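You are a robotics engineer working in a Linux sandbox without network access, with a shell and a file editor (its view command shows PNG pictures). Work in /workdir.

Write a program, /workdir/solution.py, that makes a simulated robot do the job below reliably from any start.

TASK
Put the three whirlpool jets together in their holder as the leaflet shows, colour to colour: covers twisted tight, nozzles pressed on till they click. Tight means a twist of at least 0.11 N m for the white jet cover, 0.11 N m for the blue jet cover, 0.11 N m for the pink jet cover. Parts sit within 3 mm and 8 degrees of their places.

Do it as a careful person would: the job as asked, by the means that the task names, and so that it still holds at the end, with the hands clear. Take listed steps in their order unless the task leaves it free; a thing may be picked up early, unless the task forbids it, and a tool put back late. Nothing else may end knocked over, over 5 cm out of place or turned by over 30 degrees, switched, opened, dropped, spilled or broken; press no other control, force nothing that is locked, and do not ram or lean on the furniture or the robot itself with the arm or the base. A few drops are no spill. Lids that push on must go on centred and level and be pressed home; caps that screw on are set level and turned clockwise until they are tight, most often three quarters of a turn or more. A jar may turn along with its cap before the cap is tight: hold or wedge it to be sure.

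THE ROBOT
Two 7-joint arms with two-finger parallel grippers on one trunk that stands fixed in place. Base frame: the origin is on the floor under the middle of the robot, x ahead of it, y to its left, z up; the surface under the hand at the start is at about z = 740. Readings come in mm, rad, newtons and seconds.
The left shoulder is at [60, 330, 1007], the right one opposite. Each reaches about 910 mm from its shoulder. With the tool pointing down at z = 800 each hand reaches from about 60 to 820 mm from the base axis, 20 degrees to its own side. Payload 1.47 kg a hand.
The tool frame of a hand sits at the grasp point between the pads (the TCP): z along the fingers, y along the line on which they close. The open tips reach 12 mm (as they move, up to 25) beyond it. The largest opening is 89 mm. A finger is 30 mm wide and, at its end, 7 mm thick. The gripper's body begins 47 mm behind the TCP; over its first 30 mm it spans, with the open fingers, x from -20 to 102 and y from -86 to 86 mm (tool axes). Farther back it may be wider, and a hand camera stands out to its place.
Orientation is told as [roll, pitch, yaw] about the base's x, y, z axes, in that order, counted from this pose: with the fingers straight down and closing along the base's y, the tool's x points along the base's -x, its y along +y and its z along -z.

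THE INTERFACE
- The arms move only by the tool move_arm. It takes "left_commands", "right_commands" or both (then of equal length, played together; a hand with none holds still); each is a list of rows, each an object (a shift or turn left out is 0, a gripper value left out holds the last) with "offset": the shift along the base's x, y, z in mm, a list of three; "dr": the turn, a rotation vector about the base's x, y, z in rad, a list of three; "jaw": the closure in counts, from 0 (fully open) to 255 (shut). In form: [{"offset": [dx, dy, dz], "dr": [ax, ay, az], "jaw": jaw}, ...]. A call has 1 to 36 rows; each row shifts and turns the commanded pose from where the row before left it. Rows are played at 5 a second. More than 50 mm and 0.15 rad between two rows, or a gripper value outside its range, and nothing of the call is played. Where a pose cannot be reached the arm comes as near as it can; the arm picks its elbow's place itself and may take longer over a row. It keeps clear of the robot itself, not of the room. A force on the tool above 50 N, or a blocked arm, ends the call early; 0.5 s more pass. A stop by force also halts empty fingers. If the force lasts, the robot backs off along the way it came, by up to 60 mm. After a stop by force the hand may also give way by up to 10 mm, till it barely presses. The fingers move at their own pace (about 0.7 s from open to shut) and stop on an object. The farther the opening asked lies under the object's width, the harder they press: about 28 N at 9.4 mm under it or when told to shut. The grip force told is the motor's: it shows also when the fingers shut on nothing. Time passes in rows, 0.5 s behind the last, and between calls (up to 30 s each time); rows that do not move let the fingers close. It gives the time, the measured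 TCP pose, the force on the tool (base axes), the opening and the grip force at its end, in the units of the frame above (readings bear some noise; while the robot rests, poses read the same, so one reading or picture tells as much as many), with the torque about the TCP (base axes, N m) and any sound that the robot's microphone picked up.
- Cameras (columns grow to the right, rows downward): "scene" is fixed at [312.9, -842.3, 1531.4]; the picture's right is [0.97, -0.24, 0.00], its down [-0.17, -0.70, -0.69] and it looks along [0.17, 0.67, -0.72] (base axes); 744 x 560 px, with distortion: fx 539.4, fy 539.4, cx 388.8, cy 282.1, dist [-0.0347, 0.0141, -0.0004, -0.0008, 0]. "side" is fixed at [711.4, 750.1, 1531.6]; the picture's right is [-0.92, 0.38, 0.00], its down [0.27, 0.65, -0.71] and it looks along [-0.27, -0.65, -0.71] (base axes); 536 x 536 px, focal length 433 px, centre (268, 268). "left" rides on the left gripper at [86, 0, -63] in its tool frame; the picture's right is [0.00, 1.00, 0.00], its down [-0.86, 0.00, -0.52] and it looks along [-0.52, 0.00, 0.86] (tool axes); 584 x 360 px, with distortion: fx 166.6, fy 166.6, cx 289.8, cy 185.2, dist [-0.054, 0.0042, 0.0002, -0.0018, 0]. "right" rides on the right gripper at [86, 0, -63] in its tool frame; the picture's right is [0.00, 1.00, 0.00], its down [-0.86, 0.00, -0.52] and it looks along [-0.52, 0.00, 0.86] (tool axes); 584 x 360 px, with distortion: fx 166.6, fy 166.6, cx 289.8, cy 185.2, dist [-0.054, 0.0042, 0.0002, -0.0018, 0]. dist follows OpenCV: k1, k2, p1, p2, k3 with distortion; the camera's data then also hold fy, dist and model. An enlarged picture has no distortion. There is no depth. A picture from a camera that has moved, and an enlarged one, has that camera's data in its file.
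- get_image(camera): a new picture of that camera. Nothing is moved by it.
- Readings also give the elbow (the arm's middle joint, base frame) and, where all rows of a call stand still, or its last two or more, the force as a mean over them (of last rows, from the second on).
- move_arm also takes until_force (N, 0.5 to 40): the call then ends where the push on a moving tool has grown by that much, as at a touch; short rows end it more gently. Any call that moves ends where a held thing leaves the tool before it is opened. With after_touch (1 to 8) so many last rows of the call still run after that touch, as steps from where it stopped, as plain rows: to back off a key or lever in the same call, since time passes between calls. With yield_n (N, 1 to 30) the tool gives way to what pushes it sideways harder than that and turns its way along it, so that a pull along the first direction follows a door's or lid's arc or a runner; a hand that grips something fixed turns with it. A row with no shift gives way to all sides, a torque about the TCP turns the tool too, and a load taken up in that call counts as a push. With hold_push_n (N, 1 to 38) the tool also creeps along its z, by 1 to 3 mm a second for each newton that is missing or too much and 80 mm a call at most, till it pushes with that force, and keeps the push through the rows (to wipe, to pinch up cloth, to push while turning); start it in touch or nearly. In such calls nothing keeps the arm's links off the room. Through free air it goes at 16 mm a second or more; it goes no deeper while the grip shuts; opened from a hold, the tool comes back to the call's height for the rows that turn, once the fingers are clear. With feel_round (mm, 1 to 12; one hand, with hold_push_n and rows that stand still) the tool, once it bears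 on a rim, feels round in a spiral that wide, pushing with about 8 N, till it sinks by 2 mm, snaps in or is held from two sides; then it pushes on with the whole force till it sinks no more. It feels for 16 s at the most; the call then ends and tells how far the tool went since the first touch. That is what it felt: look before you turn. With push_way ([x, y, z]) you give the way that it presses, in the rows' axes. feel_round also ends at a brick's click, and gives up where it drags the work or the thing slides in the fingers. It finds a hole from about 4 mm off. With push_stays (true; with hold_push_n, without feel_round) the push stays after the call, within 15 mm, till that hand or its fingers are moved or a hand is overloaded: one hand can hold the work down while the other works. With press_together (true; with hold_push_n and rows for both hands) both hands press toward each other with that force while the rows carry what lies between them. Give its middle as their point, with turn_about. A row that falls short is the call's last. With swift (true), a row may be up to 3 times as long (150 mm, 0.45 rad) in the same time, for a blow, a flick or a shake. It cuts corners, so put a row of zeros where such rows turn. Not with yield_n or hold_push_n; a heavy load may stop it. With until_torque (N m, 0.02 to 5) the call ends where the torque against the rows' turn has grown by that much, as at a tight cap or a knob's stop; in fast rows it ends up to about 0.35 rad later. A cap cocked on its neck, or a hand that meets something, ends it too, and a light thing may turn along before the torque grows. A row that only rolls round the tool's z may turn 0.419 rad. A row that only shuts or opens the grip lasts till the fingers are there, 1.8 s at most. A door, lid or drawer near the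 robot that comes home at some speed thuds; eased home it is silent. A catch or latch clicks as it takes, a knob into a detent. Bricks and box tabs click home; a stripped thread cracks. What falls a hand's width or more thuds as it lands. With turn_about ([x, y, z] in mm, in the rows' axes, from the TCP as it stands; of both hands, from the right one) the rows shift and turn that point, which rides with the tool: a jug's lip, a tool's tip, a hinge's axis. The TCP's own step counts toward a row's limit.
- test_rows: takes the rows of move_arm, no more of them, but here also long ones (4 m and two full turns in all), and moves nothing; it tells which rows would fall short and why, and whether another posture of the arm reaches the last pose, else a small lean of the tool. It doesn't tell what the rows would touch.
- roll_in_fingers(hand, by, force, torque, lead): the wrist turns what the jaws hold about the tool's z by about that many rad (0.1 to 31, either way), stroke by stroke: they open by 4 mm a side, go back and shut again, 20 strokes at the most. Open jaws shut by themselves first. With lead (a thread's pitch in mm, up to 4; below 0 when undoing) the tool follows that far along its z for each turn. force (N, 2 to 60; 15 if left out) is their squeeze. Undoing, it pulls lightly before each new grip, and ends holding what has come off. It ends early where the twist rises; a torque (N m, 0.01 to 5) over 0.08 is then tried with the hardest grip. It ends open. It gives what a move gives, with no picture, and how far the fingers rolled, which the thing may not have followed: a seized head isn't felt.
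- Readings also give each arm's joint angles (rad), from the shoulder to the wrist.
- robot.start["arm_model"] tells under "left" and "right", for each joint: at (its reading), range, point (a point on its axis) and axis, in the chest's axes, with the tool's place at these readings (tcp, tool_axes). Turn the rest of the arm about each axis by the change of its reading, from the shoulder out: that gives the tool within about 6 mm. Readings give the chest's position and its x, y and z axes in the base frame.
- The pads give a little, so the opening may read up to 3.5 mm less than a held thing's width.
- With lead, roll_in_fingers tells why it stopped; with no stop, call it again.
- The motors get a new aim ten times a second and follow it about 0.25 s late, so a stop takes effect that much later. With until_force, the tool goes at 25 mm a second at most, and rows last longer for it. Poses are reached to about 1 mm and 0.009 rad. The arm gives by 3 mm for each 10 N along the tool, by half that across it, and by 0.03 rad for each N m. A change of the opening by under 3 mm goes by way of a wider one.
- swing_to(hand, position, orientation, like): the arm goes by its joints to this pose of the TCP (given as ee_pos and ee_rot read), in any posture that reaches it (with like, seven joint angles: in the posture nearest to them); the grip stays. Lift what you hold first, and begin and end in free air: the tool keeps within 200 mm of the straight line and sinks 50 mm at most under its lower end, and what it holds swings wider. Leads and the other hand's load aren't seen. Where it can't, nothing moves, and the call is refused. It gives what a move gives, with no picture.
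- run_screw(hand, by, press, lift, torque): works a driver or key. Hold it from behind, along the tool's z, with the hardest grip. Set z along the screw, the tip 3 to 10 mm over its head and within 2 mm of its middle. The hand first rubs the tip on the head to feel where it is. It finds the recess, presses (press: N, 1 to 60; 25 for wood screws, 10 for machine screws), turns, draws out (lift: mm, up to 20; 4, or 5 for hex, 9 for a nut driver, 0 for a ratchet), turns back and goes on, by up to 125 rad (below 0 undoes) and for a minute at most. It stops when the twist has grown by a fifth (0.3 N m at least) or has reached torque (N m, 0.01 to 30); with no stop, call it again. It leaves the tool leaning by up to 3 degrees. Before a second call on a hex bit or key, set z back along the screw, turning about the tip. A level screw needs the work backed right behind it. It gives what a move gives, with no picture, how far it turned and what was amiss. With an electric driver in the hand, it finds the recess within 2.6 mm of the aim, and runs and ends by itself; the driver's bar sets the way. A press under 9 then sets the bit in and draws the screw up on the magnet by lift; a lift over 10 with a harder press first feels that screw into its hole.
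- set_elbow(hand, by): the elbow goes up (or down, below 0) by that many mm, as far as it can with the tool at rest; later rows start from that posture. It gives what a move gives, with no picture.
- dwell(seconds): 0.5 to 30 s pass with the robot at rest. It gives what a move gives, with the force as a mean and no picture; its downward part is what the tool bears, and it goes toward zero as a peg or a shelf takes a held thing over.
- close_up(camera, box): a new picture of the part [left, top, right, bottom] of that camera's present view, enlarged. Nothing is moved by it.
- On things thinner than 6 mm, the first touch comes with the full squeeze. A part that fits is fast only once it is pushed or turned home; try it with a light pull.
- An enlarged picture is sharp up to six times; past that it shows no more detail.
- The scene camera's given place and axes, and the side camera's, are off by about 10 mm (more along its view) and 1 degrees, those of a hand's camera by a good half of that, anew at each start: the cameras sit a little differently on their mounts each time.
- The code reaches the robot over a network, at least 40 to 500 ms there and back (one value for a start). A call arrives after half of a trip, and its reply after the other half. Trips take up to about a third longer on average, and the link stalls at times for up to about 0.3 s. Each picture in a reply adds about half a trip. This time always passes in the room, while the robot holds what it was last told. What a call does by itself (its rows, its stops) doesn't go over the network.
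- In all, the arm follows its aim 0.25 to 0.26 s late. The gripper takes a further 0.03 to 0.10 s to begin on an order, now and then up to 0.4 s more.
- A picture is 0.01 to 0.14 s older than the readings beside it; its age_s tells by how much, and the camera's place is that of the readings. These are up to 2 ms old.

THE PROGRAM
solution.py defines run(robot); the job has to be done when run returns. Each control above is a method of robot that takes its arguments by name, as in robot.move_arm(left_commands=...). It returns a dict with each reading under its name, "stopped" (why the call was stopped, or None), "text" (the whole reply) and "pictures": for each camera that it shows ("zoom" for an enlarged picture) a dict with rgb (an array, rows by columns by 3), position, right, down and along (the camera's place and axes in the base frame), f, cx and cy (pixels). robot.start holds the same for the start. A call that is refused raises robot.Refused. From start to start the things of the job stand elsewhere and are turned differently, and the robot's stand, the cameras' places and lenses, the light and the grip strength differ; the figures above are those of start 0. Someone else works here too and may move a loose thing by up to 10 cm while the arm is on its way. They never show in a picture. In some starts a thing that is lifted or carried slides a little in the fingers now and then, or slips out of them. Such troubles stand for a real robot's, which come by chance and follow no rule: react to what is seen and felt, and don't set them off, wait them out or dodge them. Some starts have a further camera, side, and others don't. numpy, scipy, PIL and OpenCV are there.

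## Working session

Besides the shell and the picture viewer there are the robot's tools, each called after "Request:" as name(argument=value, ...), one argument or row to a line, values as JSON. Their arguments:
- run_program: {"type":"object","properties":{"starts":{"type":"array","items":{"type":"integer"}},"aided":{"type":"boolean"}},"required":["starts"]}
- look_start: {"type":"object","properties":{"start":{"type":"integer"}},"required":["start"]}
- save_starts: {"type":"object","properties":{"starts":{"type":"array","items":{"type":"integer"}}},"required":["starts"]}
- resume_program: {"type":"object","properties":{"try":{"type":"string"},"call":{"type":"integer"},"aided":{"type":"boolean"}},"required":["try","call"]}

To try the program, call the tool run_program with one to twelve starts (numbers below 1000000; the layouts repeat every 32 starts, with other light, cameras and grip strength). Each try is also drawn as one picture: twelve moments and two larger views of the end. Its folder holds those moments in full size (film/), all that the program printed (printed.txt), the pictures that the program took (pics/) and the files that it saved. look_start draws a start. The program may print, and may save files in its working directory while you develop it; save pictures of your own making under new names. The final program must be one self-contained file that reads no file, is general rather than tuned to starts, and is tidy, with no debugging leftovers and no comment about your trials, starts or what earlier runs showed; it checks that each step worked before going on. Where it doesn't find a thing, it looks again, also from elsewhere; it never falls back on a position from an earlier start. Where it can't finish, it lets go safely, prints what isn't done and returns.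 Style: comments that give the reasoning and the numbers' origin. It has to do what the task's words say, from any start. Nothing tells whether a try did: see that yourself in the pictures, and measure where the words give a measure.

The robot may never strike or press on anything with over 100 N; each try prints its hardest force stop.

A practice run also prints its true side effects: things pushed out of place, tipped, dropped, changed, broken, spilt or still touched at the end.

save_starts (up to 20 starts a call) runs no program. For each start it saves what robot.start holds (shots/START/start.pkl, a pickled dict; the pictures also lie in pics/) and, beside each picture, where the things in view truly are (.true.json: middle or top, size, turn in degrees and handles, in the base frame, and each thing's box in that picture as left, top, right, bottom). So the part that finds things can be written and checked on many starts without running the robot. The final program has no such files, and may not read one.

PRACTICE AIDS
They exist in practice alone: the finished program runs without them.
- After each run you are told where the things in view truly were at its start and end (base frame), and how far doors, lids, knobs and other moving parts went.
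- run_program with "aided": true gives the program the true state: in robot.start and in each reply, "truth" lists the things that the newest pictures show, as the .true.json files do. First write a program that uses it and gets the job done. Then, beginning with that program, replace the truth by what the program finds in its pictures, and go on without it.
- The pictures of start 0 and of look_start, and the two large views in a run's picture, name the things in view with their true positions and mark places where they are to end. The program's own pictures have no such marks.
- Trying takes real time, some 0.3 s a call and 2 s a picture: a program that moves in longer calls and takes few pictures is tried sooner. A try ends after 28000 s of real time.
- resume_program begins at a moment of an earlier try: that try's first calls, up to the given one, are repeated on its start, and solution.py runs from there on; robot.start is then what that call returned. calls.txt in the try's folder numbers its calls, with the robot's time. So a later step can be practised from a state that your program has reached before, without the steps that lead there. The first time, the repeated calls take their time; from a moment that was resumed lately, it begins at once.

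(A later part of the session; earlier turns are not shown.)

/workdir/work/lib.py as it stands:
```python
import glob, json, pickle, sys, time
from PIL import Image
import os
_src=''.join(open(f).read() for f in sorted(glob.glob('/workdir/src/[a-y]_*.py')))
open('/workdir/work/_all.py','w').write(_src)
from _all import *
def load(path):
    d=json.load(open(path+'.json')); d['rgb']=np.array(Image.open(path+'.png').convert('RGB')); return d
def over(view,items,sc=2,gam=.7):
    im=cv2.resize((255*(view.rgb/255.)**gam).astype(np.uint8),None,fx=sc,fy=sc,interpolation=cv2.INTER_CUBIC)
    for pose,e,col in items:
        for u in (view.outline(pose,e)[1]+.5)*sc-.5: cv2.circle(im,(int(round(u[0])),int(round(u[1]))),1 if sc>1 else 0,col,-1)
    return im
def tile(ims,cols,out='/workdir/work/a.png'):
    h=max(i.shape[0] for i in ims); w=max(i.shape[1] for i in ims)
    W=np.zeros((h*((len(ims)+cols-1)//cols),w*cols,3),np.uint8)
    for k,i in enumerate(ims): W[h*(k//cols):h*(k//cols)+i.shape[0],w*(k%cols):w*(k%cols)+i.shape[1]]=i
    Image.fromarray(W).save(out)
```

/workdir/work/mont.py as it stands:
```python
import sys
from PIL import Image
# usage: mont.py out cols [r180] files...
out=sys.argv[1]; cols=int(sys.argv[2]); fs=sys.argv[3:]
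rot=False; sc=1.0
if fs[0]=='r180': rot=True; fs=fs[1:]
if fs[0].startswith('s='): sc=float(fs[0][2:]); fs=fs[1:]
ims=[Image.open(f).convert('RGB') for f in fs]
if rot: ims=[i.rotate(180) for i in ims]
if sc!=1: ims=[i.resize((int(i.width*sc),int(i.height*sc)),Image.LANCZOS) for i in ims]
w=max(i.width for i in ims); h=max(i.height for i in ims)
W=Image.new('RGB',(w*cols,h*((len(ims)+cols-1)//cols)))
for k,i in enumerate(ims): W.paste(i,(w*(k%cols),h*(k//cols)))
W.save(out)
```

```bash
cd /workdir; cat runs/008_start0/debug.txt | sed 's/ j7 [-0-9.]*//; s/, /,/g' | cut -c1-330 | grep -v "pic close_up" | awk 'NR>7' | grep -v -E "^  #[0-9]+ t[0-9]+ [lr] n[0-9]+  p.*gap (8[89]|59|60).*/0 $"
```

```text
FIT housing [414.68,283.63,740.3] -3.092 tilt 0.0 share 0.925 tool [44.52,-0.71,119.09]
  #14 t26 l n3  p[413.9,282.9,817.8] r[0.001,0.002,0.302] F[0.4,-0.3,1.1] M0.03 gap 19.2/0 
  #15 t27 l n4  p[415.0,283.9,790.5] r[0.001,0.002,0.302] F[-0.6,0.2,0.5] M0.0 gap 19.2/0 
  #16 t30 l n7 {'until_force': 8} p[414.1,283.9,778.7] r[0.001,0.002,0.302] F[-0.2,1.0,0.0] M0.0 gap 19.2/0 
down None
  #17 t31 l n1  p[414.0,283.8,778.7] r[0.001,0.002,0.302] F[-0.09,-0.24,-0.01] M-0.02 gap 5.8/27 
FIT housing [415.0,283.8,740.3] -3.105 tilt 0.0 share 0.881 tool [-1.03,-0.34,38.4]
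FIT housing [414.95,283.84,740.28] -3.105 tilt 0.002 share 0.915 tool [-1.0,-0.28,38.42]
  #20 t34 l n4  p[414.1,284.2,788.2] r[0.001,0.002,0.302] F[0.2,-0.7,-0.5] M-0.02 gap 5.8/27 
  #21 t35 l n5  p[414.9,284.4,848.7] r[0.001,0.002,0.302] F[0.8,0.5,0.0] M-0.03 gap 5.8/27 
FIT housing [415.8,284.76,810.12] -3.097 tilt 0.004 share 0.907 tool [-1.04,0.04,38.57]
  #23 t40 l n16  p[550.3,-50.4,847.8] r[0.0,0.0,0.272] F[0.4,-0.3,-0.9] M0.05 gap 5.8/28 
FIT housing [551.19,-50.36,809.29] -3.127 tilt 0.004 share 0.797 tool [-0.87,-0.2,38.51]
  #25 t42 l n5  p[550.4,-50.6,808.3] r[0.002,0.0,0.272] F[0.3,-1.1,-0.1] M0.02 gap 5.8/27 
  #26 t44 l n6  p[550.5,-50.6,798.1] r[0.002,0.0,0.27] F[0.3,-0.3,-0.4] M0.01 gap 5.8/28 
miss [0.43,-0.63,11.7]
  #28 t48 l n11 {'until_force': 8} p[550.3,-50.5,786.7] r[0.0,0.0,0.272] F[-2.5,1.5,4.8] M0.02 gap 5.8/27 
LOWER None [0.25,-0.6,0.3]
FIT housing [550.35,-50.48,747.72] -3.133 tilt 0.026 share 0.8 tool [-0.05,0.01,38.98]
  #31 t50 l n1  p[550.3,-50.4,786.7] r[0.0,0.0,0.272] F[0.23,-0.09,-0.01] M-0.03 gap 12.8/0 
  #32 t52 l n5  p[550.9,-50.2,809.0] r[0.0,0.0,0.27] F[-0.1,0.2,0.0] M0.0 gap 12.8/0 
  #33 t54 l n3  p[550.6,-50.8,858.1] r[0.0,0.0,0.272] F[-0.3,-0.1,-0.3] M0.0 gap 12.8/0 
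  #34 t55 l n3  p[594.8,-37.0,853.9] r[0.002,-0.002,0.295] F[0.2,-0.1,-0.4] M0.02 gap 12.8/0 
FIT housing [551.02,-50.35,747.95] -3.14 tilt 0.0 share 0.897 tool [45.99,-0.26,105.86]
in ring [-0.12,-0.41,7.65]
FIT housing [550.94,-50.32,748.0] -3.141 tilt 0.0 share 0.92 tool [46.05,-0.2,105.81]
FIT bush [564.25,181.1,740.3] -0.093 tilt 0.0 share 0.905 tool [44.89,0.22,115.6]
  #39 t61 l n3  p[564.7,180.8,802.9] r[0.004,-0.002,0.295] F[-0.4,-0.3,0.4] M0.01 gap 29.8/0 
  #40 t62 l n4  p[564.1,180.9,775.2] r[0.004,0.0,0.295] F[0.1,-0.6,-0.1] M-0.02 gap 29.8/0 
  #41 t64 l n7 {'until_force': 8} p[564.3,180.9,765.0] r[0.004,0.0,0.295] F[-0.9,0.3,2.2] M0.0 gap 29.8/0 
down None
  #42 t66 l n1  p[564.0,180.7,764.5] r[0.002,0.0,0.295] F[-0.34,-0.5,2.28] M0.0 gap 0.3/23 
FIT bush [564.25,181.1,740.3] -0.093 tilt 0.0 share 0.0 tool [-0.36,0.26,24.2]
FIT bush [564.25,181.1,740.3] -0.093 tilt 0.0 share 0.0 tool [-0.36,0.26,24.2]
  #45 t68 l n4  p[564.2,180.6,773.8] r[0.004,0.0,0.295] F[-0.1,0.7,0.1] M0.0 gap 0.3/23 
  #46 t70 l n5  p[564.4,180.2,834.2] r[0.004,0.0,0.295] F[0.0,-0.2,-0.3] M0.01 gap 0.3/23 
FIT bush [564.64,180.65,810.0] -0.093 tilt 0.002 share 0.0 tool [-0.36,0.26,24.2]
  #48 t74 l n11  p[550.1,-50.7,833.2] r[0.0,0.004,0.386] F[0.6,0.1,-0.1] M0.02 gap 0.3/23 
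FIT bush [550.25,-50.36,809.0] -0.002 tilt 0.004 share 0.0 tool [-0.36,0.26,24.2]
  #50 t75 l n2  p[550.2,-50.7,815.5] r[0.0,0.004,0.386] F[-0.1,0.3,0.7] M0.0 gap 0.3/23 
  #51 t77 l n6  p[550.0,-50.6,806.5] r[0.0,0.004,0.386] F[-0.5,0.3,0.0] M-0.03 gap 0.3/22 
miss [-0.79,0.06,31.3]
  #53 t80 l n25 {'until_force': 8} p[550.8,-52.0,804.6] r[0.0,0.004,0.386] F[0.2,-0.6,0.8] M0.02 gap 0.3/22 stopped in row 6 (left hand): the force on the tool changed by as much as was asked; the commanded pose now lies on the row's line,as far along as the tool got
LOWER stopped in row 6 (left hand): the force on the tool changed by as much as was asked; the commanded pose now lies on the row's line,as far along as the tool got [0.01,-1.34,29.4]
FIT bush [550.95,-51.66,780.4] -0.002 tilt 0.004 share 0.0 tool [-0.36,0.26,24.2]
  #56 t82 l n1  p[550.2,-50.6,804.0] r[0.0,0.004,0.386] F[0.05,-0.25,0.16] M-0.02 gap 24.1/0 
  #57 t84 l n5  p[550.9,-51.1,829.9] r[-0.002,0.004,0.386] F[-0.5,-1.3,0.1] M0.01 gap 24.1/0 
  #58 t85 l n3  p[550.6,-50.5,879.0] r[-0.002,0.002,0.386] F[1.1,0.1,0.2] M-0.01 gap 24.1/0 
  #59 t87 l n3  p[593.3,-35.1,857.5] r[-0.002,-0.004,0.298] F[0.1,0.0,-0.2] M-0.02 gap 24.1/0 
FIT bush [555.06,-50.66,744.15] 0.0 tilt 0.0 share 0.362 tool [41.58,-3.42,113.19]
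FIT impeller [663.4,109.46,740.3] -0.024 tilt 0.0 share 0.776 tool [45.32,-0.9,119.22]
  #64 t92 l n3  p[663.3,109.8,821.2] r[-0.002,-0.005,0.298] F[-0.2,0.3,0.2] M0.02 gap 30.2/0 
  #65 t94 l n4  p[663.6,109.9,793.8] r[-0.002,-0.004,0.3] F[0.8,0.4,0.4] M-0.02 gap 30.2/0 
  #66 t96 l n7 {'until_force': 8} p[663.4,110.8,781.2] r[-0.002,-0.004,0.3] F[0.6,-0.3,0.2] M-0.03 gap 30.2/0 
down None
  #67 t97 l n1  p[663.4,110.8,781.3] r[-0.002,-0.004,0.3] F[0.13,-0.17,0.1] M0.0 gap 14.9/28 
FIT impeller [662.6,110.24,740.3] -0.051 tilt 0.0 share 0.768 tool [1.1,-0.22,41.0]
FIT impeller [661.86,109.82,740.75] 0.102 tilt 0.025 share 0.849 tool [1.93,-0.4,40.55]
  #70 t100 l n4  p[662.9,110.6,791.5] r[-0.002,-0.005,0.3] F[-0.2,0.6,-1.4] M-0.01 gap 14.9/28 
  #71 t102 l n5  p[663.2,110.5,851.5] r[-0.002,-0.004,0.3] F[1.2,-0.8,-0.2] M-0.01 gap 14.9/28 
FIT impeller [661.69,109.62,811.29] -0.016 tilt 0.026 share 0.862 tool [1.87,-0.32,40.2]
  #73 t105 l n9  p[551.1,-51.0,851.9] r[-0.004,0.0,0.351] F[0.7,0.8,0.2] M0.02 gap 14.9/28 
FIT impeller [550.07,-51.77,811.67] -0.003 tilt 0.003 share 0.789 tool [1.23,-0.21,40.23]
  #75 t106 l n2  p[552.1,-50.5,834.8] r[-0.004,-0.002,0.351] F[0.1,-0.6,-0.2] M0.0 gap 14.9/28 
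  #76 t108 l n6  p[552.4,-50.2,824.2] r[-0.004,-0.002,0.351] F[-0.4,-0.5,-0.4] M0.01 gap 14.9/28 
miss [0.64,-0.59,24.2]
  #78 t114 l n20 {'until_force': 8} p[551.9,-50.6,797.7] r[-0.004,-0.002,0.351] F[0.4,0.1,-1.2] M0.0 gap 14.9/28 
LOWER None [0.14,-0.99,-2.3]
FIT impeller [550.0,-51.05,756.62] 0.006 tilt 0.05 share 0.706 tool [2.02,0.39,41.08]
  #81 t116 l n1  p[551.9,-50.6,797.7] r[-0.004,-0.002,0.351] F[0.09,-0.21,-0.16] M-0.02 gap 24.2/0 
  #82 t118 l n5  p[551.9,-50.4,822.8] r[-0.004,-0.002,0.351] F[0.2,0.1,-1.3] M0.01 gap 24.2/0 
  #83 t119 l n3  p[552.3,-50.4,872.8] r[-0.004,-0.002,0.351] F[0.1,0.1,0.3] M0.01 gap 24.2/0 
  #84 t120 l n3  p[593.7,-36.0,857.4] r[0.0,-0.002,0.306] F[0.1,-0.1,0.1] M0.01 gap 24.2/0 
FIT impeller [550.39,-51.54,755.41] 0.0 tilt 0.0 share 0.81 tool [46.18,-1.78,101.89]
  #87 t126 l n17  p[340.6,430.2,961.2] r[0.0,-0.002,0.801] F[0.4,0.1,-0.5] M-0.01 gap 24.2/0 
CAL [-0.02,-0.0,-0.01,-0.21,-5.3,0.83] [549.15,-49.65,738.82] 0.003
FIT housing [549.4,-50.45,746.52] -3.132 tilt 0.0 share 0.937 tool [46.16,-1.16,109.37]
FIT cover [419.15,-477.6,738.82] 2.136 tilt 0.0 share 0.762 tool [45.09,-1.57,118.87]
  #102 t155 r n3  p[419.8,-476.8,823.0] r[0.002,-0.002,-1.599] F[-1.0,-0.3,0.1] M-0.03 gap 52.0/0 
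  #103 t157 r n4  p[419.5,-477.5,795.0] r[0.004,0.0,-1.599] F[-0.7,-0.4,-0.8] M0.02 gap 52.0/0 
  #104 t159 r n7 {'until_force': 8} p[420.2,-477.2,783.3] r[0.004,-0.002,-1.599] F[0.4,-0.3,0.1] M0.0 gap 52.0/0 
down None
  #105 t160 r n1  p[420.0,-477.3,783.3] r[0.002,-0.002,-1.599] F[0.25,0.01,-0.05] M0.03 gap 38.0/28 
FIT cover [419.35,-477.82,738.82] 2.127 tilt 0.0 share 0.689 tool [-0.45,-0.73,44.48]
FIT cover [419.33,-478.11,737.72] 2.136 tilt 0.008 share 0.921 tool [-0.74,-0.74,45.58]
  #108 t163 r n4  p[419.9,-477.6,793.4] r[0.002,-0.002,-1.599] F[-0.6,-0.6,-0.3] M-0.01 gap 38.0/28 
  #109 t165 r n5  p[419.7,-477.2,853.1] r[0.002,-0.002,-1.599] F[0.0,-0.3,0.0] M0.01 gap 38.0/28 
FIT cover [419.09,-477.9,807.66] 2.137 tilt 0.008 share 0.921 tool [-0.63,-0.68,45.44]
  #111 t170 r n19  p[546.4,-50.9,852.8] r[0.003,0.0,0.105] F[0.3,-0.4,-0.6] M-0.03 gap 38.0/28 
FIT cover [547.28,-50.44,807.5] -2.444 tilt 0.022 share 0.933 tool [-0.92,0.23,45.3]
  #113 t172 r n3  p[547.1,-50.8,833.1] r[0.003,0.0,0.103] F[0.2,0.7,-1.1] M0.0 gap 38.0/28 
  #114 t174 r n6  p[547.1,-51.2,822.8] r[0.003,0.0,0.103] F[-0.2,0.0,-0.4] M0.0 gap 38.0/28 
miss [-1.79,-1.29,13.8]
  #116 t177 r n13 {'until_force': 8} p[548.0,-50.7,813.7] r[0.001,-0.002,0.105] F[-0.3,-0.4,1.1] M0.01 gap 38.0/28 stopped in row 11 (right hand): the force on the tool changed by as much as was asked; the commanded pose now lies on the row's line,as far along as the tool got
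LOWER stopped in row 11 (right hand): the force on the tool changed by as much as was asked; the commanded pose now lies on the row's line,as far along as the tool got [-0.79,-0.87,4.7]
FIT cover [548.18,-50.09,768.25] -2.438 tilt 0.007 share 0.91 tool [-0.15,0.54,45.46]
CHECKPOINT 118
  #119 t180 r n4 {'hold_push_n': 8,'until_torque': 0.2} p[548.1,-50.2,813.3] r[0.002,-0.002,-0.291] F[-0.6,-1.5,7.1] M0.03 gap 38.0/28 
  #120 t182 r n4 {'hold_push_n': 8,'until_torque': 0.2} p[548.3,-49.5,813.0] r[0.005,-0.003,-0.693] F[1.0,-0.3,6.4] M0.02 gap 38.0/28 
  #121 t183 r n4 {'hold_push_n': 8,'until_torque': 0.2} p[548.5,-49.2,812.6] r[0.007,0.0,-1.098] F[0.9,-0.9,7.6] M-0.02 gap 37.7/28 
  #122 t185 r n4 {'hold_push_n': 8,'until_torque': 0.2} p[548.9,-49.2,812.3] r[0.007,0.002,-1.498] F[0.1,0.1,7.6] M0.01 gap 37.7/28 
  #123 t186 r n4 {'hold_push_n': 8,'until_torque': 0.2} p[549.4,-49.3,811.9] r[0.004,0.005,-1.892] F[3.1,0.5,6.8] M0.04 gap 37.7/28 
  #124 t188 r n4 {'hold_push_n': 8,'until_torque': 0.2} p[549.7,-49.5,811.5] r[0.002,0.009,-2.292] F[2.0,0.5,7.3] M0.02 gap 37.7/28 
  #125 t190 r n4 {'hold_push_n': 8,'until_torque': 0.2} p[550.0,-49.9,811.1] r[-0.002,0.007,-2.69] F[2.7,0.8,7.1] M0.08 gap 37.7/28 
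  #126 t192 r n4 {'hold_push_n': 8,'until_torque': 0.2} p[549.3,-50.6,809.8] r[0.0,0.005,-3.096] F[-0.1,-1.3,8.4] M0.12 gap 36.8/26 
  #127 t193 r n4 {'hold_push_n': 8,'until_torque': 0.2} p[548.9,-50.1,808.9] r[-0.004,0.002,3.014] F[0.3,1.0,-0.7] M-0.06 gap 36.8/26 stopped in row 3 (right hand): the torque grew by the amount asked; the commanded pose is now the measured one
  #128 t195 r n0 {'seconds': 1.0} p[549.2,-50.6,809.0] r[-0.004,0.002,3.014] F[0.04,1.51,-0.4] M-0.06 gap 36.8/26 
FIT cover [548.71,-50.18,766.21] 0.439 tilt 0.007 share 0.864 tool [-0.63,-0.18,42.79]
  #130 t196 r n1  p[549.3,-50.6,809.0] r[-0.004,0.002,3.014] F[0.12,0.24,-0.2] M-0.01 gap 46.5/0 
  #131 t198 r n5  p[549.5,-50.7,834.5] r[-0.004,0.002,3.012] F[-0.1,-0.1,-0.1] M0.01 gap 46.5/0 
  #132 t200 r n3  p[548.5,-51.7,884.6] r[-0.004,0.002,3.014] F[0.1,0.3,0.6] M0.0 gap 46.5/0 
  #133 t206 r n26  p[594.8,-45.4,877.1] r[0.005,0.003,0.103] F[0.8,0.6,-0.8] M-0.02 gap 46.5/0 
FIT cover [548.5,-50.47,765.4] 0.464 tilt 0.007 share 0.844 tool [46.24,-0.84,111.84]
FIT cover [548.53,-50.46,765.4] 0.469 tilt 0.007 share 0.844 tool [46.21,-0.83,111.84]
FIT nozzle [417.58,-187.96,738.82] 0.381 tilt 0.0 share 0.987 tool [45.56,-1.75,119.39]
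  #138 t214 r n3  p[418.9,-188.5,806.5] r[0.004,-0.002,-2.674] F[0.7,-0.9,0.1] M0.0 gap 33.5/0 
  #139 t216 r n4  p[418.6,-188.5,778.4] r[0.002,-0.002,-2.674] F[0.1,0.6,0.2] M0.01 gap 33.5/0 
  #140 t218 r n7 {'until_force': 8} p[418.2,-188.7,766.3] r[0.004,0.0,-2.674] F[0.5,0.4,-0.8] M-0.03 gap 33.5/0 
down None
  #141 t219 r n1  p[418.2,-188.7,766.3] r[0.004,0.0,-2.674] F[-0.21,0.07,0.03] M-0.01 gap 18.7/28 
FIT nozzle [417.52,-188.41,738.82] 0.544 tilt 0.0 share 1.0 tool [-0.47,-0.67,27.48]
FIT nozzle [418.47,-187.89,739.68] 0.744 tilt 0.003 share 0.972 tool [0.6,-0.71,26.61]
  #144 t222 r n4  p[418.5,-188.8,777.0] r[0.004,0.0,-2.676] F[0.0,-0.3,-0.7] M0.01 gap 18.7/28 
  #145 t223 r n5  p[418.1,-189.2,837.2] r[0.003,-0.001,-2.674] F[0.2,0.7,-0.1] M-0.03 gap 18.7/28 
FIT nozzle [417.97,-188.82,809.89] 0.718 tilt 0.005 share 1.0 tool [0.08,-0.48,27.31]
  #147 t227 r n10  p[579.1,-34.8,836.3] r[0.004,-0.004,3.068] F[0.8,0.5,0.5] M-0.03 gap 18.7/28 
FIT nozzle [579.15,-35.04,809.26] 0.171 tilt 0.003 share 0.944 tool [0.18,0.13,27.04]
  #149 t228 r n2  p[579.3,-34.9,825.6] r[0.004,-0.004,3.068] F[0.4,0.0,-0.7] M0.0 gap 18.7/28 
  #150 t230 r n6  p[579.9,-34.7,825.0] r[0.007,-0.006,3.069] F[-3.4,-1.5,13.6] M-0.01 gap 18.7/29 
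miss [0.51,0.97,19.4]
  #152 t234 r n16 {'until_force': 30} p[580.6,-35.1,825.2] r[0.005,0.003,3.066] F[-1.1,-0.6,3.1] M0.01 gap 18.7/28 stopped in row 13 (right hand): the force on the tool changed by as much as was asked; the commanded pose now lies on the row's line,as far along as the tool got
LOWER stopped in row 13 (right hand): the force on the tool changed by as much as was asked; the commanded pose now lies on the row's line,as far along as the tool got [1.46,0.61,19.6]
FIT nozzle [581.0,-34.79,797.95] -0.158 tilt 0.009 share 0.907 tool [0.29,-0.47,27.25]
  #155 t237 r n0 {'seconds': 1.0} p[580.5,-35.1,825.2] r[0.003,0.005,3.066] F[0.32,-0.1,2.51] M-0.02 gap 18.7/28 
  #156 t238 r n1  p[579.9,-34.6,825.0] r[0.003,0.005,3.066] F[0.88,0.55,2.39] M0.01 gap 26.7/0 
  #157 t240 r n5  p[579.2,-34.7,848.5] r[0.003,0.005,3.066] F[0.5,-0.1,0.0] M-0.02 gap 26.7/0 
  #158 t241 r n3  p[579.9,-35.6,899.4] r[0.003,0.005,3.065] F[-0.1,0.2,-0.9] M0.0 gap 26.7/0 
  #159 t243 r n5  p[550.7,-48.7,856.9] r[-0.004,0.002,-2.672] F[-0.4,0.2,0.2] M0.03 gap 26.7/0 
FIT nozzle [577.48,-34.24,778.3] 0.0 tilt 0.0 share 0.38 tool [30.27,-0.46,78.66]
  #162 t246 r n4  p[612.8,-16.6,815.7] r[-0.004,0.0,-2.674] F[0.6,-0.1,0.7] M-0.03 gap 26.7/0 
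```

```bash
cd /workdir/runs/008_start0/pics; ls *zoom.png | tr '\n' ' ' | sed 's/_zoom.png//g'; python3 /workdir/work/mont.py /workdir/work/a.png 4 r180 s=0.8 025_zoom.png 028_zoom.png 030_zoom.png 039_zoom.png 044_zoom.png 075_zoom.png 078_zoom.png 087_zoom.png 113_zoom.png 116_zoom.png 118_zoom.png 130_zoom.png 135_zoom.png 149_zoom.png 154_zoom.png 162_zoom.png
```

```text
004 006 009 011 014 017 023 024 028 030 034 037 038 044 045 047 054 055 059 061 065 067 068 074 075 078 084 085 089 091 095 097 098 104 106 110 112 114 117 119 122 124 130 131 134 137 140 142 143 156 162 163 165 171 172 175 177 181 183 184 191 192 194 Traceback (most recent call last):
  File "/workdir/work/mont.py", line 8, in <module>
    ims=[Image.open(f).convert('RGB') for f in fs]
         ~~~~~~~~~~^^^
    fp = builtins.open(filename, "rb")
FileNotFoundError: [Errno 2] No such file or directory: '025_zoom.png'
```

View /workdir/work/a.png

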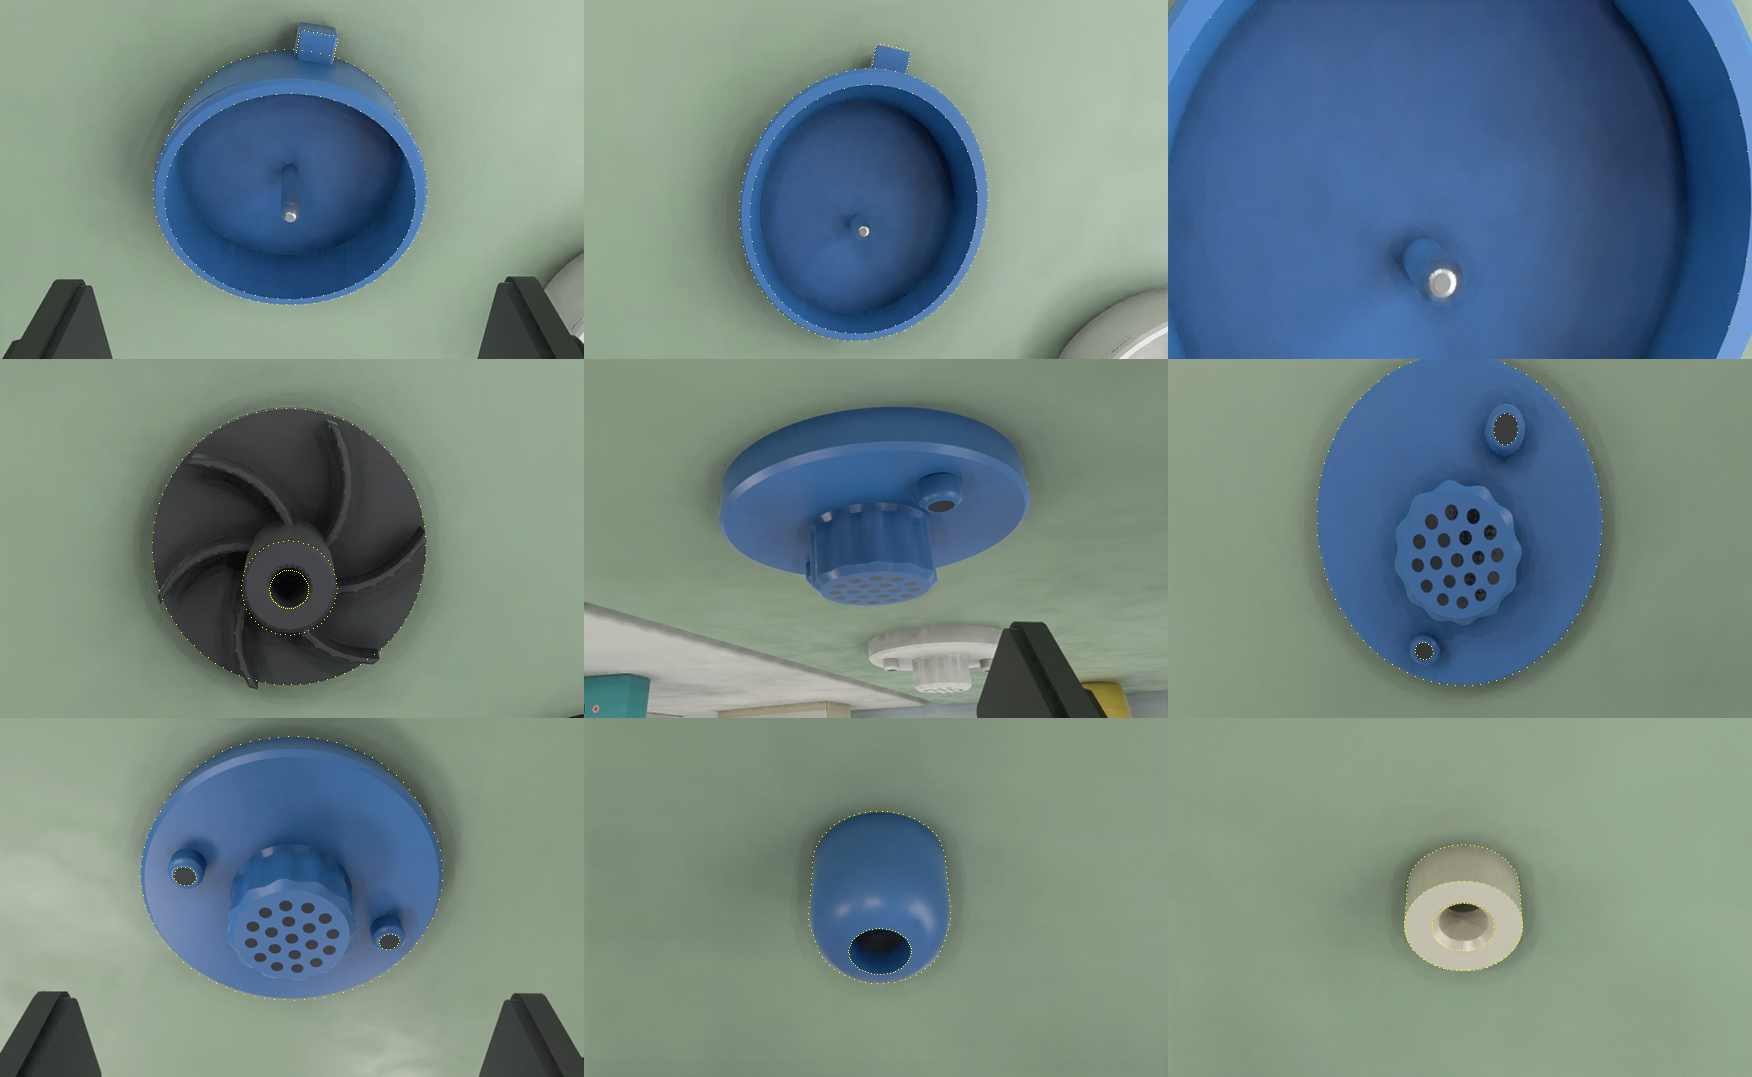

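```bash
cd /workdir; cat >> work/lib.py <<'E'
def picmap(run):
    s,log=pickle.load(open(run+'/log.pkl','rb'))
    files=[f[:-4] for f in sorted(glob.glob(run+'/pics/*.png'),key=lambda f:int(os.path.basename(f).split('_')[0])) if not os.path.basename(f).startswith('000')]
    calls=[i+1 for i,l in enumerate(log) if l[3]]
    return dict(zip(calls[::-1],files[::-1])),log
E
cat > work/pc.py <<'E'
import sys; sys.path.insert(0,'/workdir/work')
from lib import *
# pc.py run cols scale calls...
m,log=picmap('/workdir/runs/'+sys.argv[1]); sc=float(sys.argv[3]); ims=[]
for c in sys.argv[4:]:
    im=load(m[int(c)])['rgb']; im=(255*(im/255.)**.75).astype(np.uint8)
    if im.shape[0]==360: im=im[::-1,::-1]
    im=cv2.resize(np.ascontiguousarray(im),None,fx=sc,fy=sc,interpolation=cv2.INTER_AREA if sc<1 else cv2.INTER_CUBIC)
    cv2.putText(im,c,(3,14),0,.5,(255,255,0),1); ims.append(im)
tile(ims,int(sys.argv[2]))
E
python3 work/pc.py 008_start0 4 0.75 22 27 29 37 43 72 77 86 112 115 117 129 134 146 153 161 && echo ok
```

```text
Traceback (most recent call last):
  File "/workdir/work/pc.py", line 6, in <module>
    im=load(m[int(c)])['rgb']; im=(255*(im/255.)**.75).astype(np.uint8)
            ~^^^^^^^^
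KeyError: 37
```

View /workdir/work/a.png

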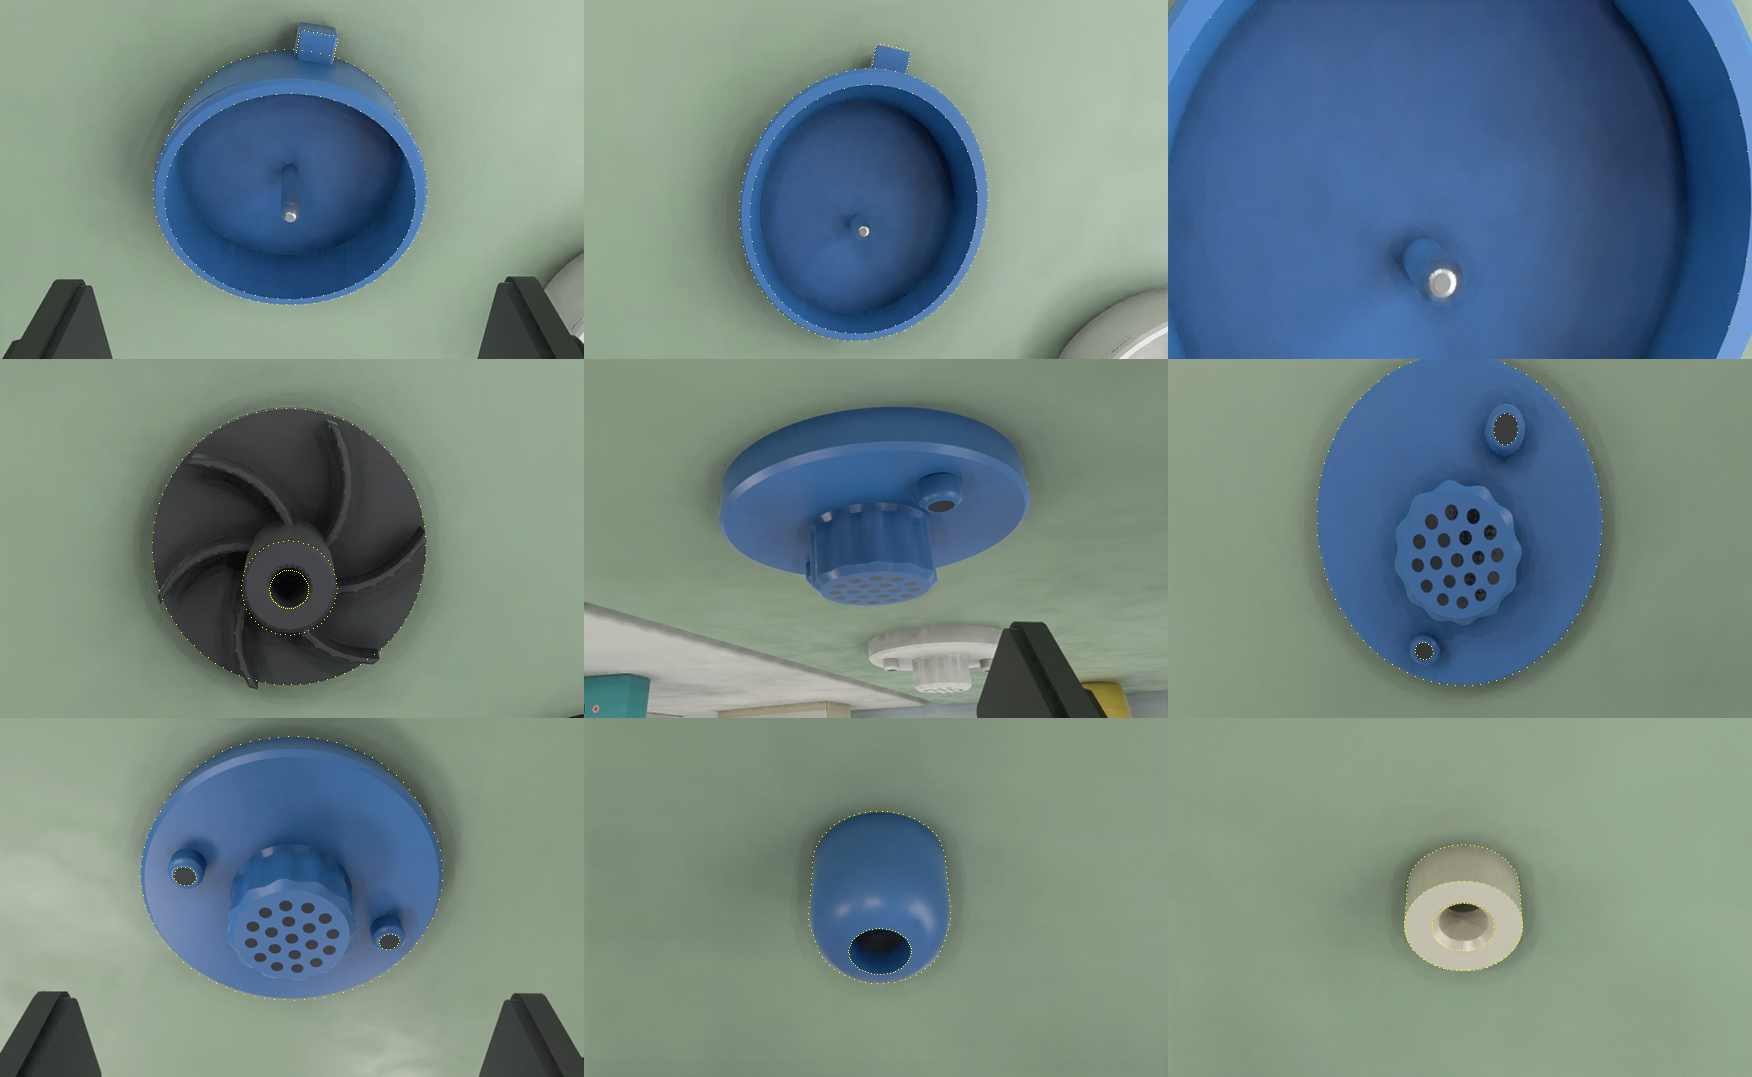

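```bash
cd /workdir; sed -i 's/^import os$/import os\nif os.path.exists("\/workdir\/work\/a.png"): os.remove("\/workdir\/work\/a.png")/' work/lib.py; sed -i 's/    im=load(m\[int(c)\])/    c=str(min(k for k in m if k>=int(c)))\n    im=load(m[int(c)])/' work/pc.py
python3 work/pc.py 008_start0 4 0.7 22 27 29 37 43 72 77 86 112 115 117 129 134 146 153 161 && echo ok
```

```text
ok
```

View /workdir/work/a.png

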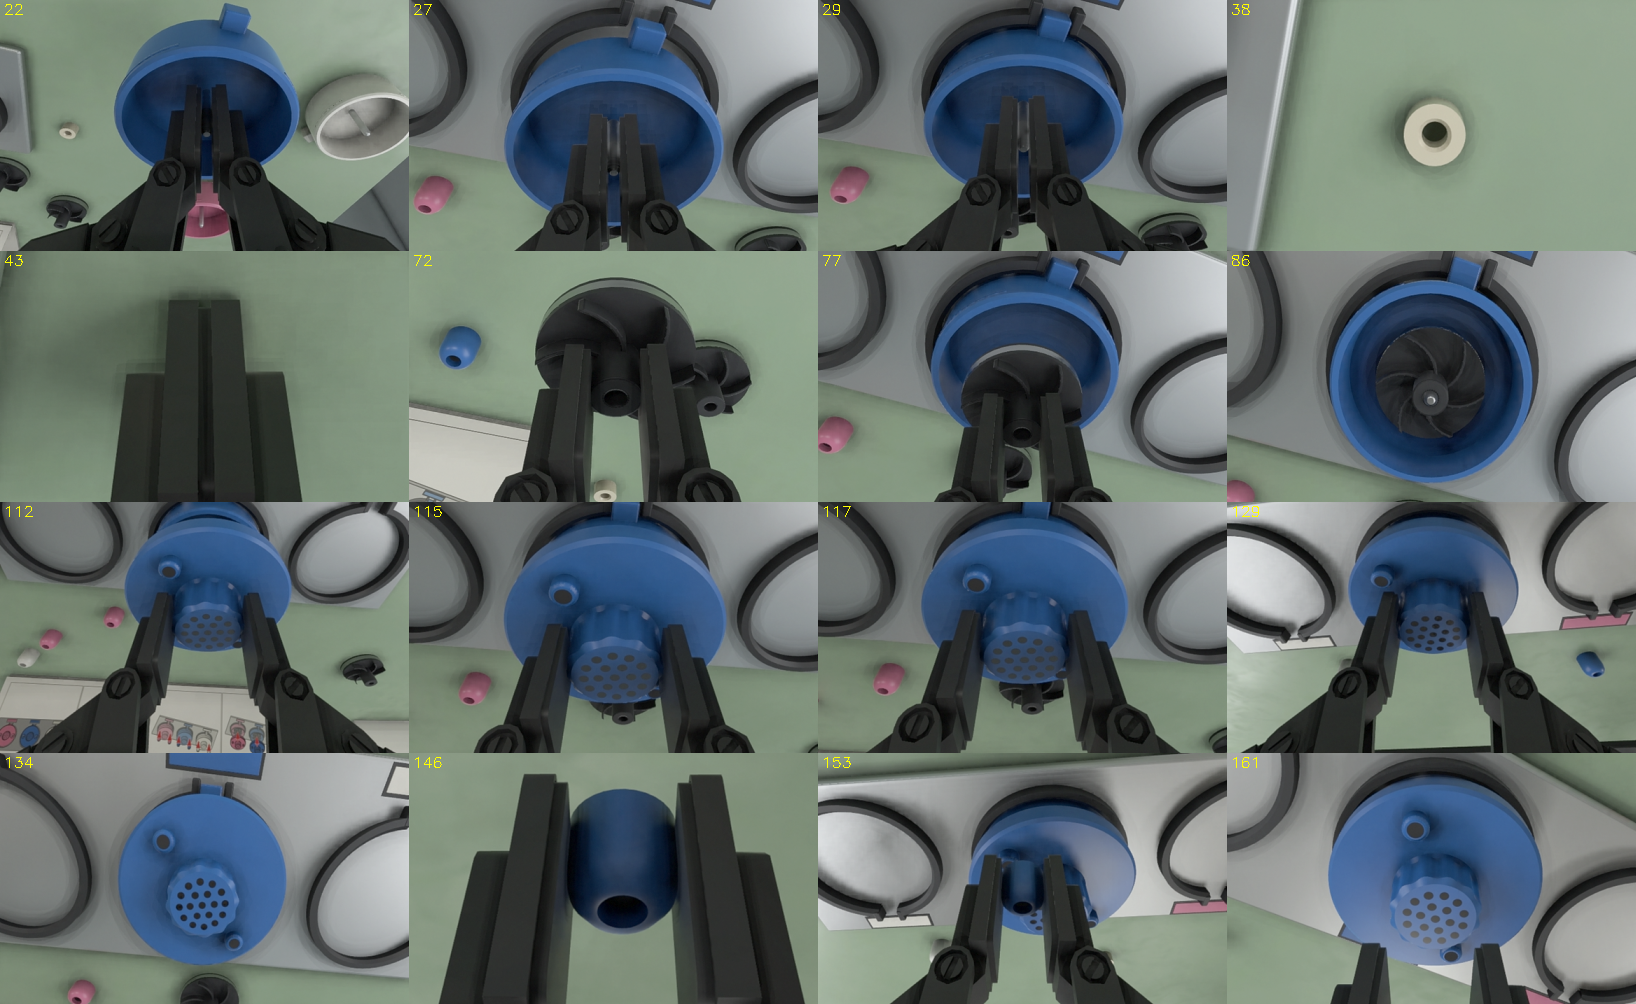

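```bash
cd /workdir; cat > solution.py <<'E'
import numpy as np
def run(robot):
    f=open('debug.txt','w')
    def mv(rows,**o):
        r=robot.move_arm(right_commands=rows,**o)
        extra=[l for l in r['text'].split('\n') if not l.startswith(('clock','left_','right_','chest')) and 'joints allow' not in l]
        print(r['right_ee_pos'],r['right_ee_rot'][2],r['right_contact_force'],r['right_moment'][2],r['right_finger_gap'],' | '.join(extra)[:200],file=f,flush=True)
        return r
    print(list(robot.start.keys()),file=f)
    mv([{'offset':[1.5/8,0.8/8,0],'dr':[0,0,-0.1]}]*8)
    mv([{'offset':[0,0,-1.2]}]*12,until_force=5)
    mv([{'dr':[0,0,-0.1]}]*24,hold_push_n=6)
    for k in range(45):
        r=mv([{'dr':[0,0,-0.04]},{},{}])
        if abs(r['right_moment'][2])>0.9 or 'crack' in r['text']: break
    print(r['text'],file=f)
    robot.close_up(camera='right',box=[190,100,390,260])
    mv([{'jaw':100}])
E
```

```text
(no output)
```

Request:
resume_program(
  try="008_start0",
  call=114,
)

```text
start 0: the program ran to its end; ended at 244 s after 50 calls; force stops 0; side effects: jet cover is still touched; picture: runs/009_start0/film.png
truly, at the start (base frame, mm): white jet housing middle [459.0, 445.0, 756.0], turned 57.0 degrees; ceramic bush middle [564.0, 181.0, 744.0], turned -5.0 degrees; impeller middle [725.0, 182.0, 752.0], turned -102.0 degrees; blue jet housing middle [410.0, 284.0, 756.0], turned -88.0 degrees; ceramic bush middle [846.0, 159.0, 744.0], turned -105.0 degrees; impeller middle [663.0, 110.0, 752.0], turned 0.0 degrees; pink jet housing middle [654.0, 354.0, 756.0], turned -103.0 degrees; ceramic bush middle [403.0, -103.0, 744.0], turned 85.0 degrees; impeller middle [653.0, -34.0, 752.0], turned -134.0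 degrees; white jet cover middle [647.0, -533.0, 756.0], turned -125.0 degrees; white nozzle middle [743.0, -265.0, 749.0], turned -133.0 degrees; white nozzle middle [434.0, 52.0, 749.0], turned 46.0 degrees; blue jet cover middle [420.0, -478.0, 756.0], turned 122.0 degrees; blue nozzle middle [418.0, -189.0, 749.0], turned 35.0 degrees; blue nozzle middle [739.0, 46.0, 749.0], turned -12.0 degrees; pink jet cover middle [578.0, -304.0, 756.0], turned 33.0 degrees
truly, at the end (base frame, mm): white jet housing middle [459.0, 445.0, 756.0], turned 57.0 degrees; ceramic bush middle [516.0, 208.0, 744.0], turned -6.0 degrees; impeller middle [725.0, 182.0, 752.0], turned -102.0 degrees; blue jet housing middle [545.0, -50.0, 764.0], turned -91.0 degrees; ceramic bush middle [846.0, 159.0, 744.0], turned -105.0 degrees; impeller middle [550.0, -51.0, 764.0], turned -3.0 degrees; pink jet housing middle [654.0, 354.0, 756.0], turned -103.0 degrees; ceramic bush middle [403.0, -103.0, 744.0], turned 85.0 degrees; impeller middle [653.0, -34.0, 752.0], turned -134.0 degrees; white jet cover middle [647.0, -533.0, 756.0], turned -125.0 degrees; white nozzle middle [743.0, -265.0, 749.0], turned -133.0 degrees; white nozzle middle [434.0, 52.0, 749.0], turned 46.0 degrees; blue jet cover middle [550.0, -50.0, 784.0], turned -7.0 degrees; blue nozzle middle [418.0, -189.0, 749.0], turned 35.0 degrees; blue nozzle middle [739.0, 46.0, 749.0], turned -12.0 degrees; pink jet cover middle [578.0, -304.0, 756.0], turned 33.0 degrees
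```

```bash
cd /workdir; cat runs/009_start0/debug.txt | cut -c1-220 | sed 's/, /,/g'
```

```text
['stopped','text','clock','left_ee_pos','left_ee_rot','left_contact_force','left_moment','left_finger_gap','left_grasp_force','left_joint angles','left_elbow','right_ee_pos','right_ee_rot','right_contact_for
[549.7,-49.9,822.7] -0.691 [0.0,0.1,-0.5] 0.0 37.9 
[549.6,-50.1,813.9] -0.689 [-0.3,-0.1,0.5] 0.01 37.9 stopped in row 12 (right hand): the force on the tool changed by as much as was asked; the commanded pose now lies on the row's line,as far along as the tool got
[550.8,-50.6,812.0] -3.094 [1.3,-0.8,4.7] -0.02 37.9 
[550.6,-50.5,811.9] -3.138 [0.4,-2.3,4.3] 0.0 37.9 
[550.7,-50.4,811.9] 3.112 [0.5,-0.8,5.6] 0.01 37.9 
[550.7,-50.5,811.9] 3.07 [-1.1,-0.1,5.7] -0.01 37.9 
[550.8,-50.5,811.8] 3.028 [0.4,-1.3,5.3] 0.02 37.9 
[550.7,-50.5,811.8] 2.986 [-1.2,-1.0,5.1] 0.05 37.9 
[550.7,-50.4,811.7] 2.95 [-0.5,-1.8,5.4] 0.02 37.9 
[550.8,-50.4,811.7] 2.906 [-0.1,-1.3,4.8] 0.0 37.5 
[550.7,-50.4,811.7] 2.873 [-0.4,-1.6,5.4] 0.05 37.5 
[550.8,-50.5,811.6] 2.826 [0.2,-1.5,4.8] 0.08 37.5 
[550.9,-50.5,811.6] 2.791 [-0.3,-1.1,5.4] 0.06 37.5 
[550.8,-50.6,811.6] 2.751 [-0.1,-1.9,5.1] 0.08 37.5 
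[550.9,-50.7,811.5] 2.712 [-0.1,-0.6,4.4] 0.11 37.5 
[550.7,-50.7,811.5] 2.674 [0.2,-1.6,4.3] 0.14 37.5 
[550.7,-50.7,811.4] 2.63 [1.1,-1.6,6.1] 0.05 37.5 
[550.6,-50.8,811.4] 2.594 [0.0,-0.9,5.1] 0.14 37.5 
[550.7,-50.9,811.4] 2.553 [-0.6,-1.8,5.2] 0.13 37.5 
[550.5,-51.1,811.3] 2.511 [1.0,-1.0,5.3] 0.14 37.5 
[550.7,-51.2,811.1] 2.468 [-0.2,-1.8,4.1] 0.16 37.5 
[550.4,-51.1,810.9] 2.433 [-0.4,-3.0,3.3] 0.12 37.3 
[550.4,-51.1,810.5] 2.386 [-0.8,-1.9,3.5] 0.05 37.3 
[550.4,-51.1,810.4] 2.354 [-0.8,-2.6,4.5] 0.23 36.5 
[550.3,-51.1,810.3] 2.314 [-0.6,-2.0,3.7] 0.19 36.5 
[550.3,-51.4,810.3] 2.274 [-0.6,-2.6,4.2] 0.19 36.5 
[550.2,-51.4,810.3] 2.234 [-0.8,-2.8,4.0] 0.23 36.5 
[550.1,-51.2,810.2] 2.204 [-1.2,-1.7,4.3] 0.48 36.5 
[549.9,-51.0,810.0] 2.161 [-1.4,-2.1,4.1] 0.5 37.1 
[549.7,-50.8,810.1] 2.121 [-0.3,-0.5,2.8] 0.45 37.1 
[549.6,-50.6,809.9] 2.08 [-1.0,-0.5,3.2] 0.44 37.9 
[549.9,-51.1,809.9] 2.04 [-0.4,-0.4,2.9] 0.46 37.9 
[549.8,-51.2,810.0] 2.01 [1.7,-1.7,3.0] 0.64 38.0 
[549.8,-51.2,810.3] 1.969 [1.5,-1.8,4.0] 0.63 38.0 
[549.8,-50.9,810.2] 1.915 [-0.8,-2.3,3.9] 0.24 38.0 
[549.6,-50.6,810.1] 1.873 [1.9,-1.1,2.9] 0.23 37.8 
[549.7,-50.0,810.1] 1.836 [0.2,0.5,2.7] 0.2 37.8 
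[549.7,-49.6,809.9] 1.796 [-0.1,-1.7,4.7] 0.1 37.8 
[549.7,-49.6,809.8] 1.75 [0.7,-0.2,2.6] 0.04 37.5 
[549.8,-49.9,809.8] 1.719 [0.4,0.7,2.6] 0.2 36.9 
[549.8,-49.9,809.8] 1.69 [2.9,2.1,2.0] 0.41 36.9 
[549.7,-49.6,809.7] 1.649 [2.4,2.5,2.2] 0.51 37.4 
[549.9,-49.9,809.4] 1.606 [1.9,0.9,3.0] 0.48 37.4 
[550.0,-49.9,809.2] 1.564 [0.4,1.1,2.7] 0.45 37.7 
[550.0,-49.7,809.0] 1.524 [0.7,0.9,3.0] 0.41 37.7 
[550.0,-49.4,808.9] 1.482 [3.2,1.4,2.5] 0.38 38.0 
[549.9,-50.0,808.9] 1.437 [2.7,0.3,1.7] 0.34 38.0 
[549.8,-50.4,808.9] 1.4 [2.0,1.1,1.2] 0.27 38.0 
clock: 242.5
left_ee_pos: [340.2,430.7,960.6]
left_ee_rot: [0.0,-0.002,0.803]
left_contact_force: [-0.5,0.3,0.5]
left_mean force: [0.01,-0.21,-0.12]
left_moment: [0.02,-0.02,0.0]
left_finger_gap: 24.4
left_grasp_force: 0.0
left_joint angles: [0.449,-0.778,-0.66,2.574,-0.471,1.264,-2.244]
left_elbow: [-83.5,432.5,1246.1]
right_ee_pos: [549.8,-50.4,808.9]
right_ee_rot: [-0.003,0.0,1.4]
right_contact_force: [2.0,1.1,1.2]
right_mean force: [2.52,0.66,1.38]
right_moment: [0.02,0.0,0.27]
right_finger_gap: 38.0
right_grasp_force: 27.8
right_joint angles: [2.934,-0.707,-2.285,1.803,-0.658,0.939,2.681]
right_elbow: [279.5,-336.8,1205.0]
right joints allow a turn about the tool's z of: [0.349,-5.934]
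chest position: [-0.0,-0.0,1007.1]
chest axes: [[1.0,0.0,0.0],[0.0,1.0,0.0],[0.0,0.0,1.0]]
[549.5,-50.3,809.0] 1.389 [-0.2,0.4,2.9] 0.02 54.1 
```

```bash
cd /workdir
cat > solution.py <<'E'
import numpy as np
def run(robot):
    f=open('debug.txt','w')
    def mv(rows,**o):
        r=robot.move_arm(right_commands=rows,**o)
        extra=[l for l in r['text'].split('\n') if not l.startswith(('clock','left_','right_','chest')) and 'joints allow' not in l]
        print(r['right_ee_pos'],r['right_ee_rot'][2],r['right_contact_force'],r['right_moment'][2],r['right_finger_gap'],' | '.join(extra)[:200],[k for k in r if 'sound' in k or 'hear' in k],file=f,flush=True)
        return r
    p=np.array(robot.start['right_ee_pos'])
    d=np.array([574.7,-29.05,830])-p
    mv([{'offset':list(d/8),'dr':[0,0,0.231/8]}]*8)
    r=mv([{'offset':[0,0,-1.5]}]*8+[{}])
    d=np.array([574.7,-29.05,815])-np.array(r['right_ee_pos'])
    r=mv([{'offset':list(d/4)}]*4+[{}])
    robot.close_up(camera='right',box=[240,110,340,172])
    for k in range(30):
        r=mv([{'offset':[0,0,-0.8]},{}])
        if r['right_contact_force'][2]>36 or r['stopped']: break
    robot.close_up(camera='right',box=[240,110,340,172])
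    for k in range(14):
        r=mv([{'offset':[0,0,1.0]},{}])
        if r['right_contact_force'][2]<-5: break
    mv([{'jaw':160}])
    mv([{'offset':[0,0,5]}]*6)
    robot.close_up(camera='right',box=[190,50,390,175])
E
```

```text
(no output)
```

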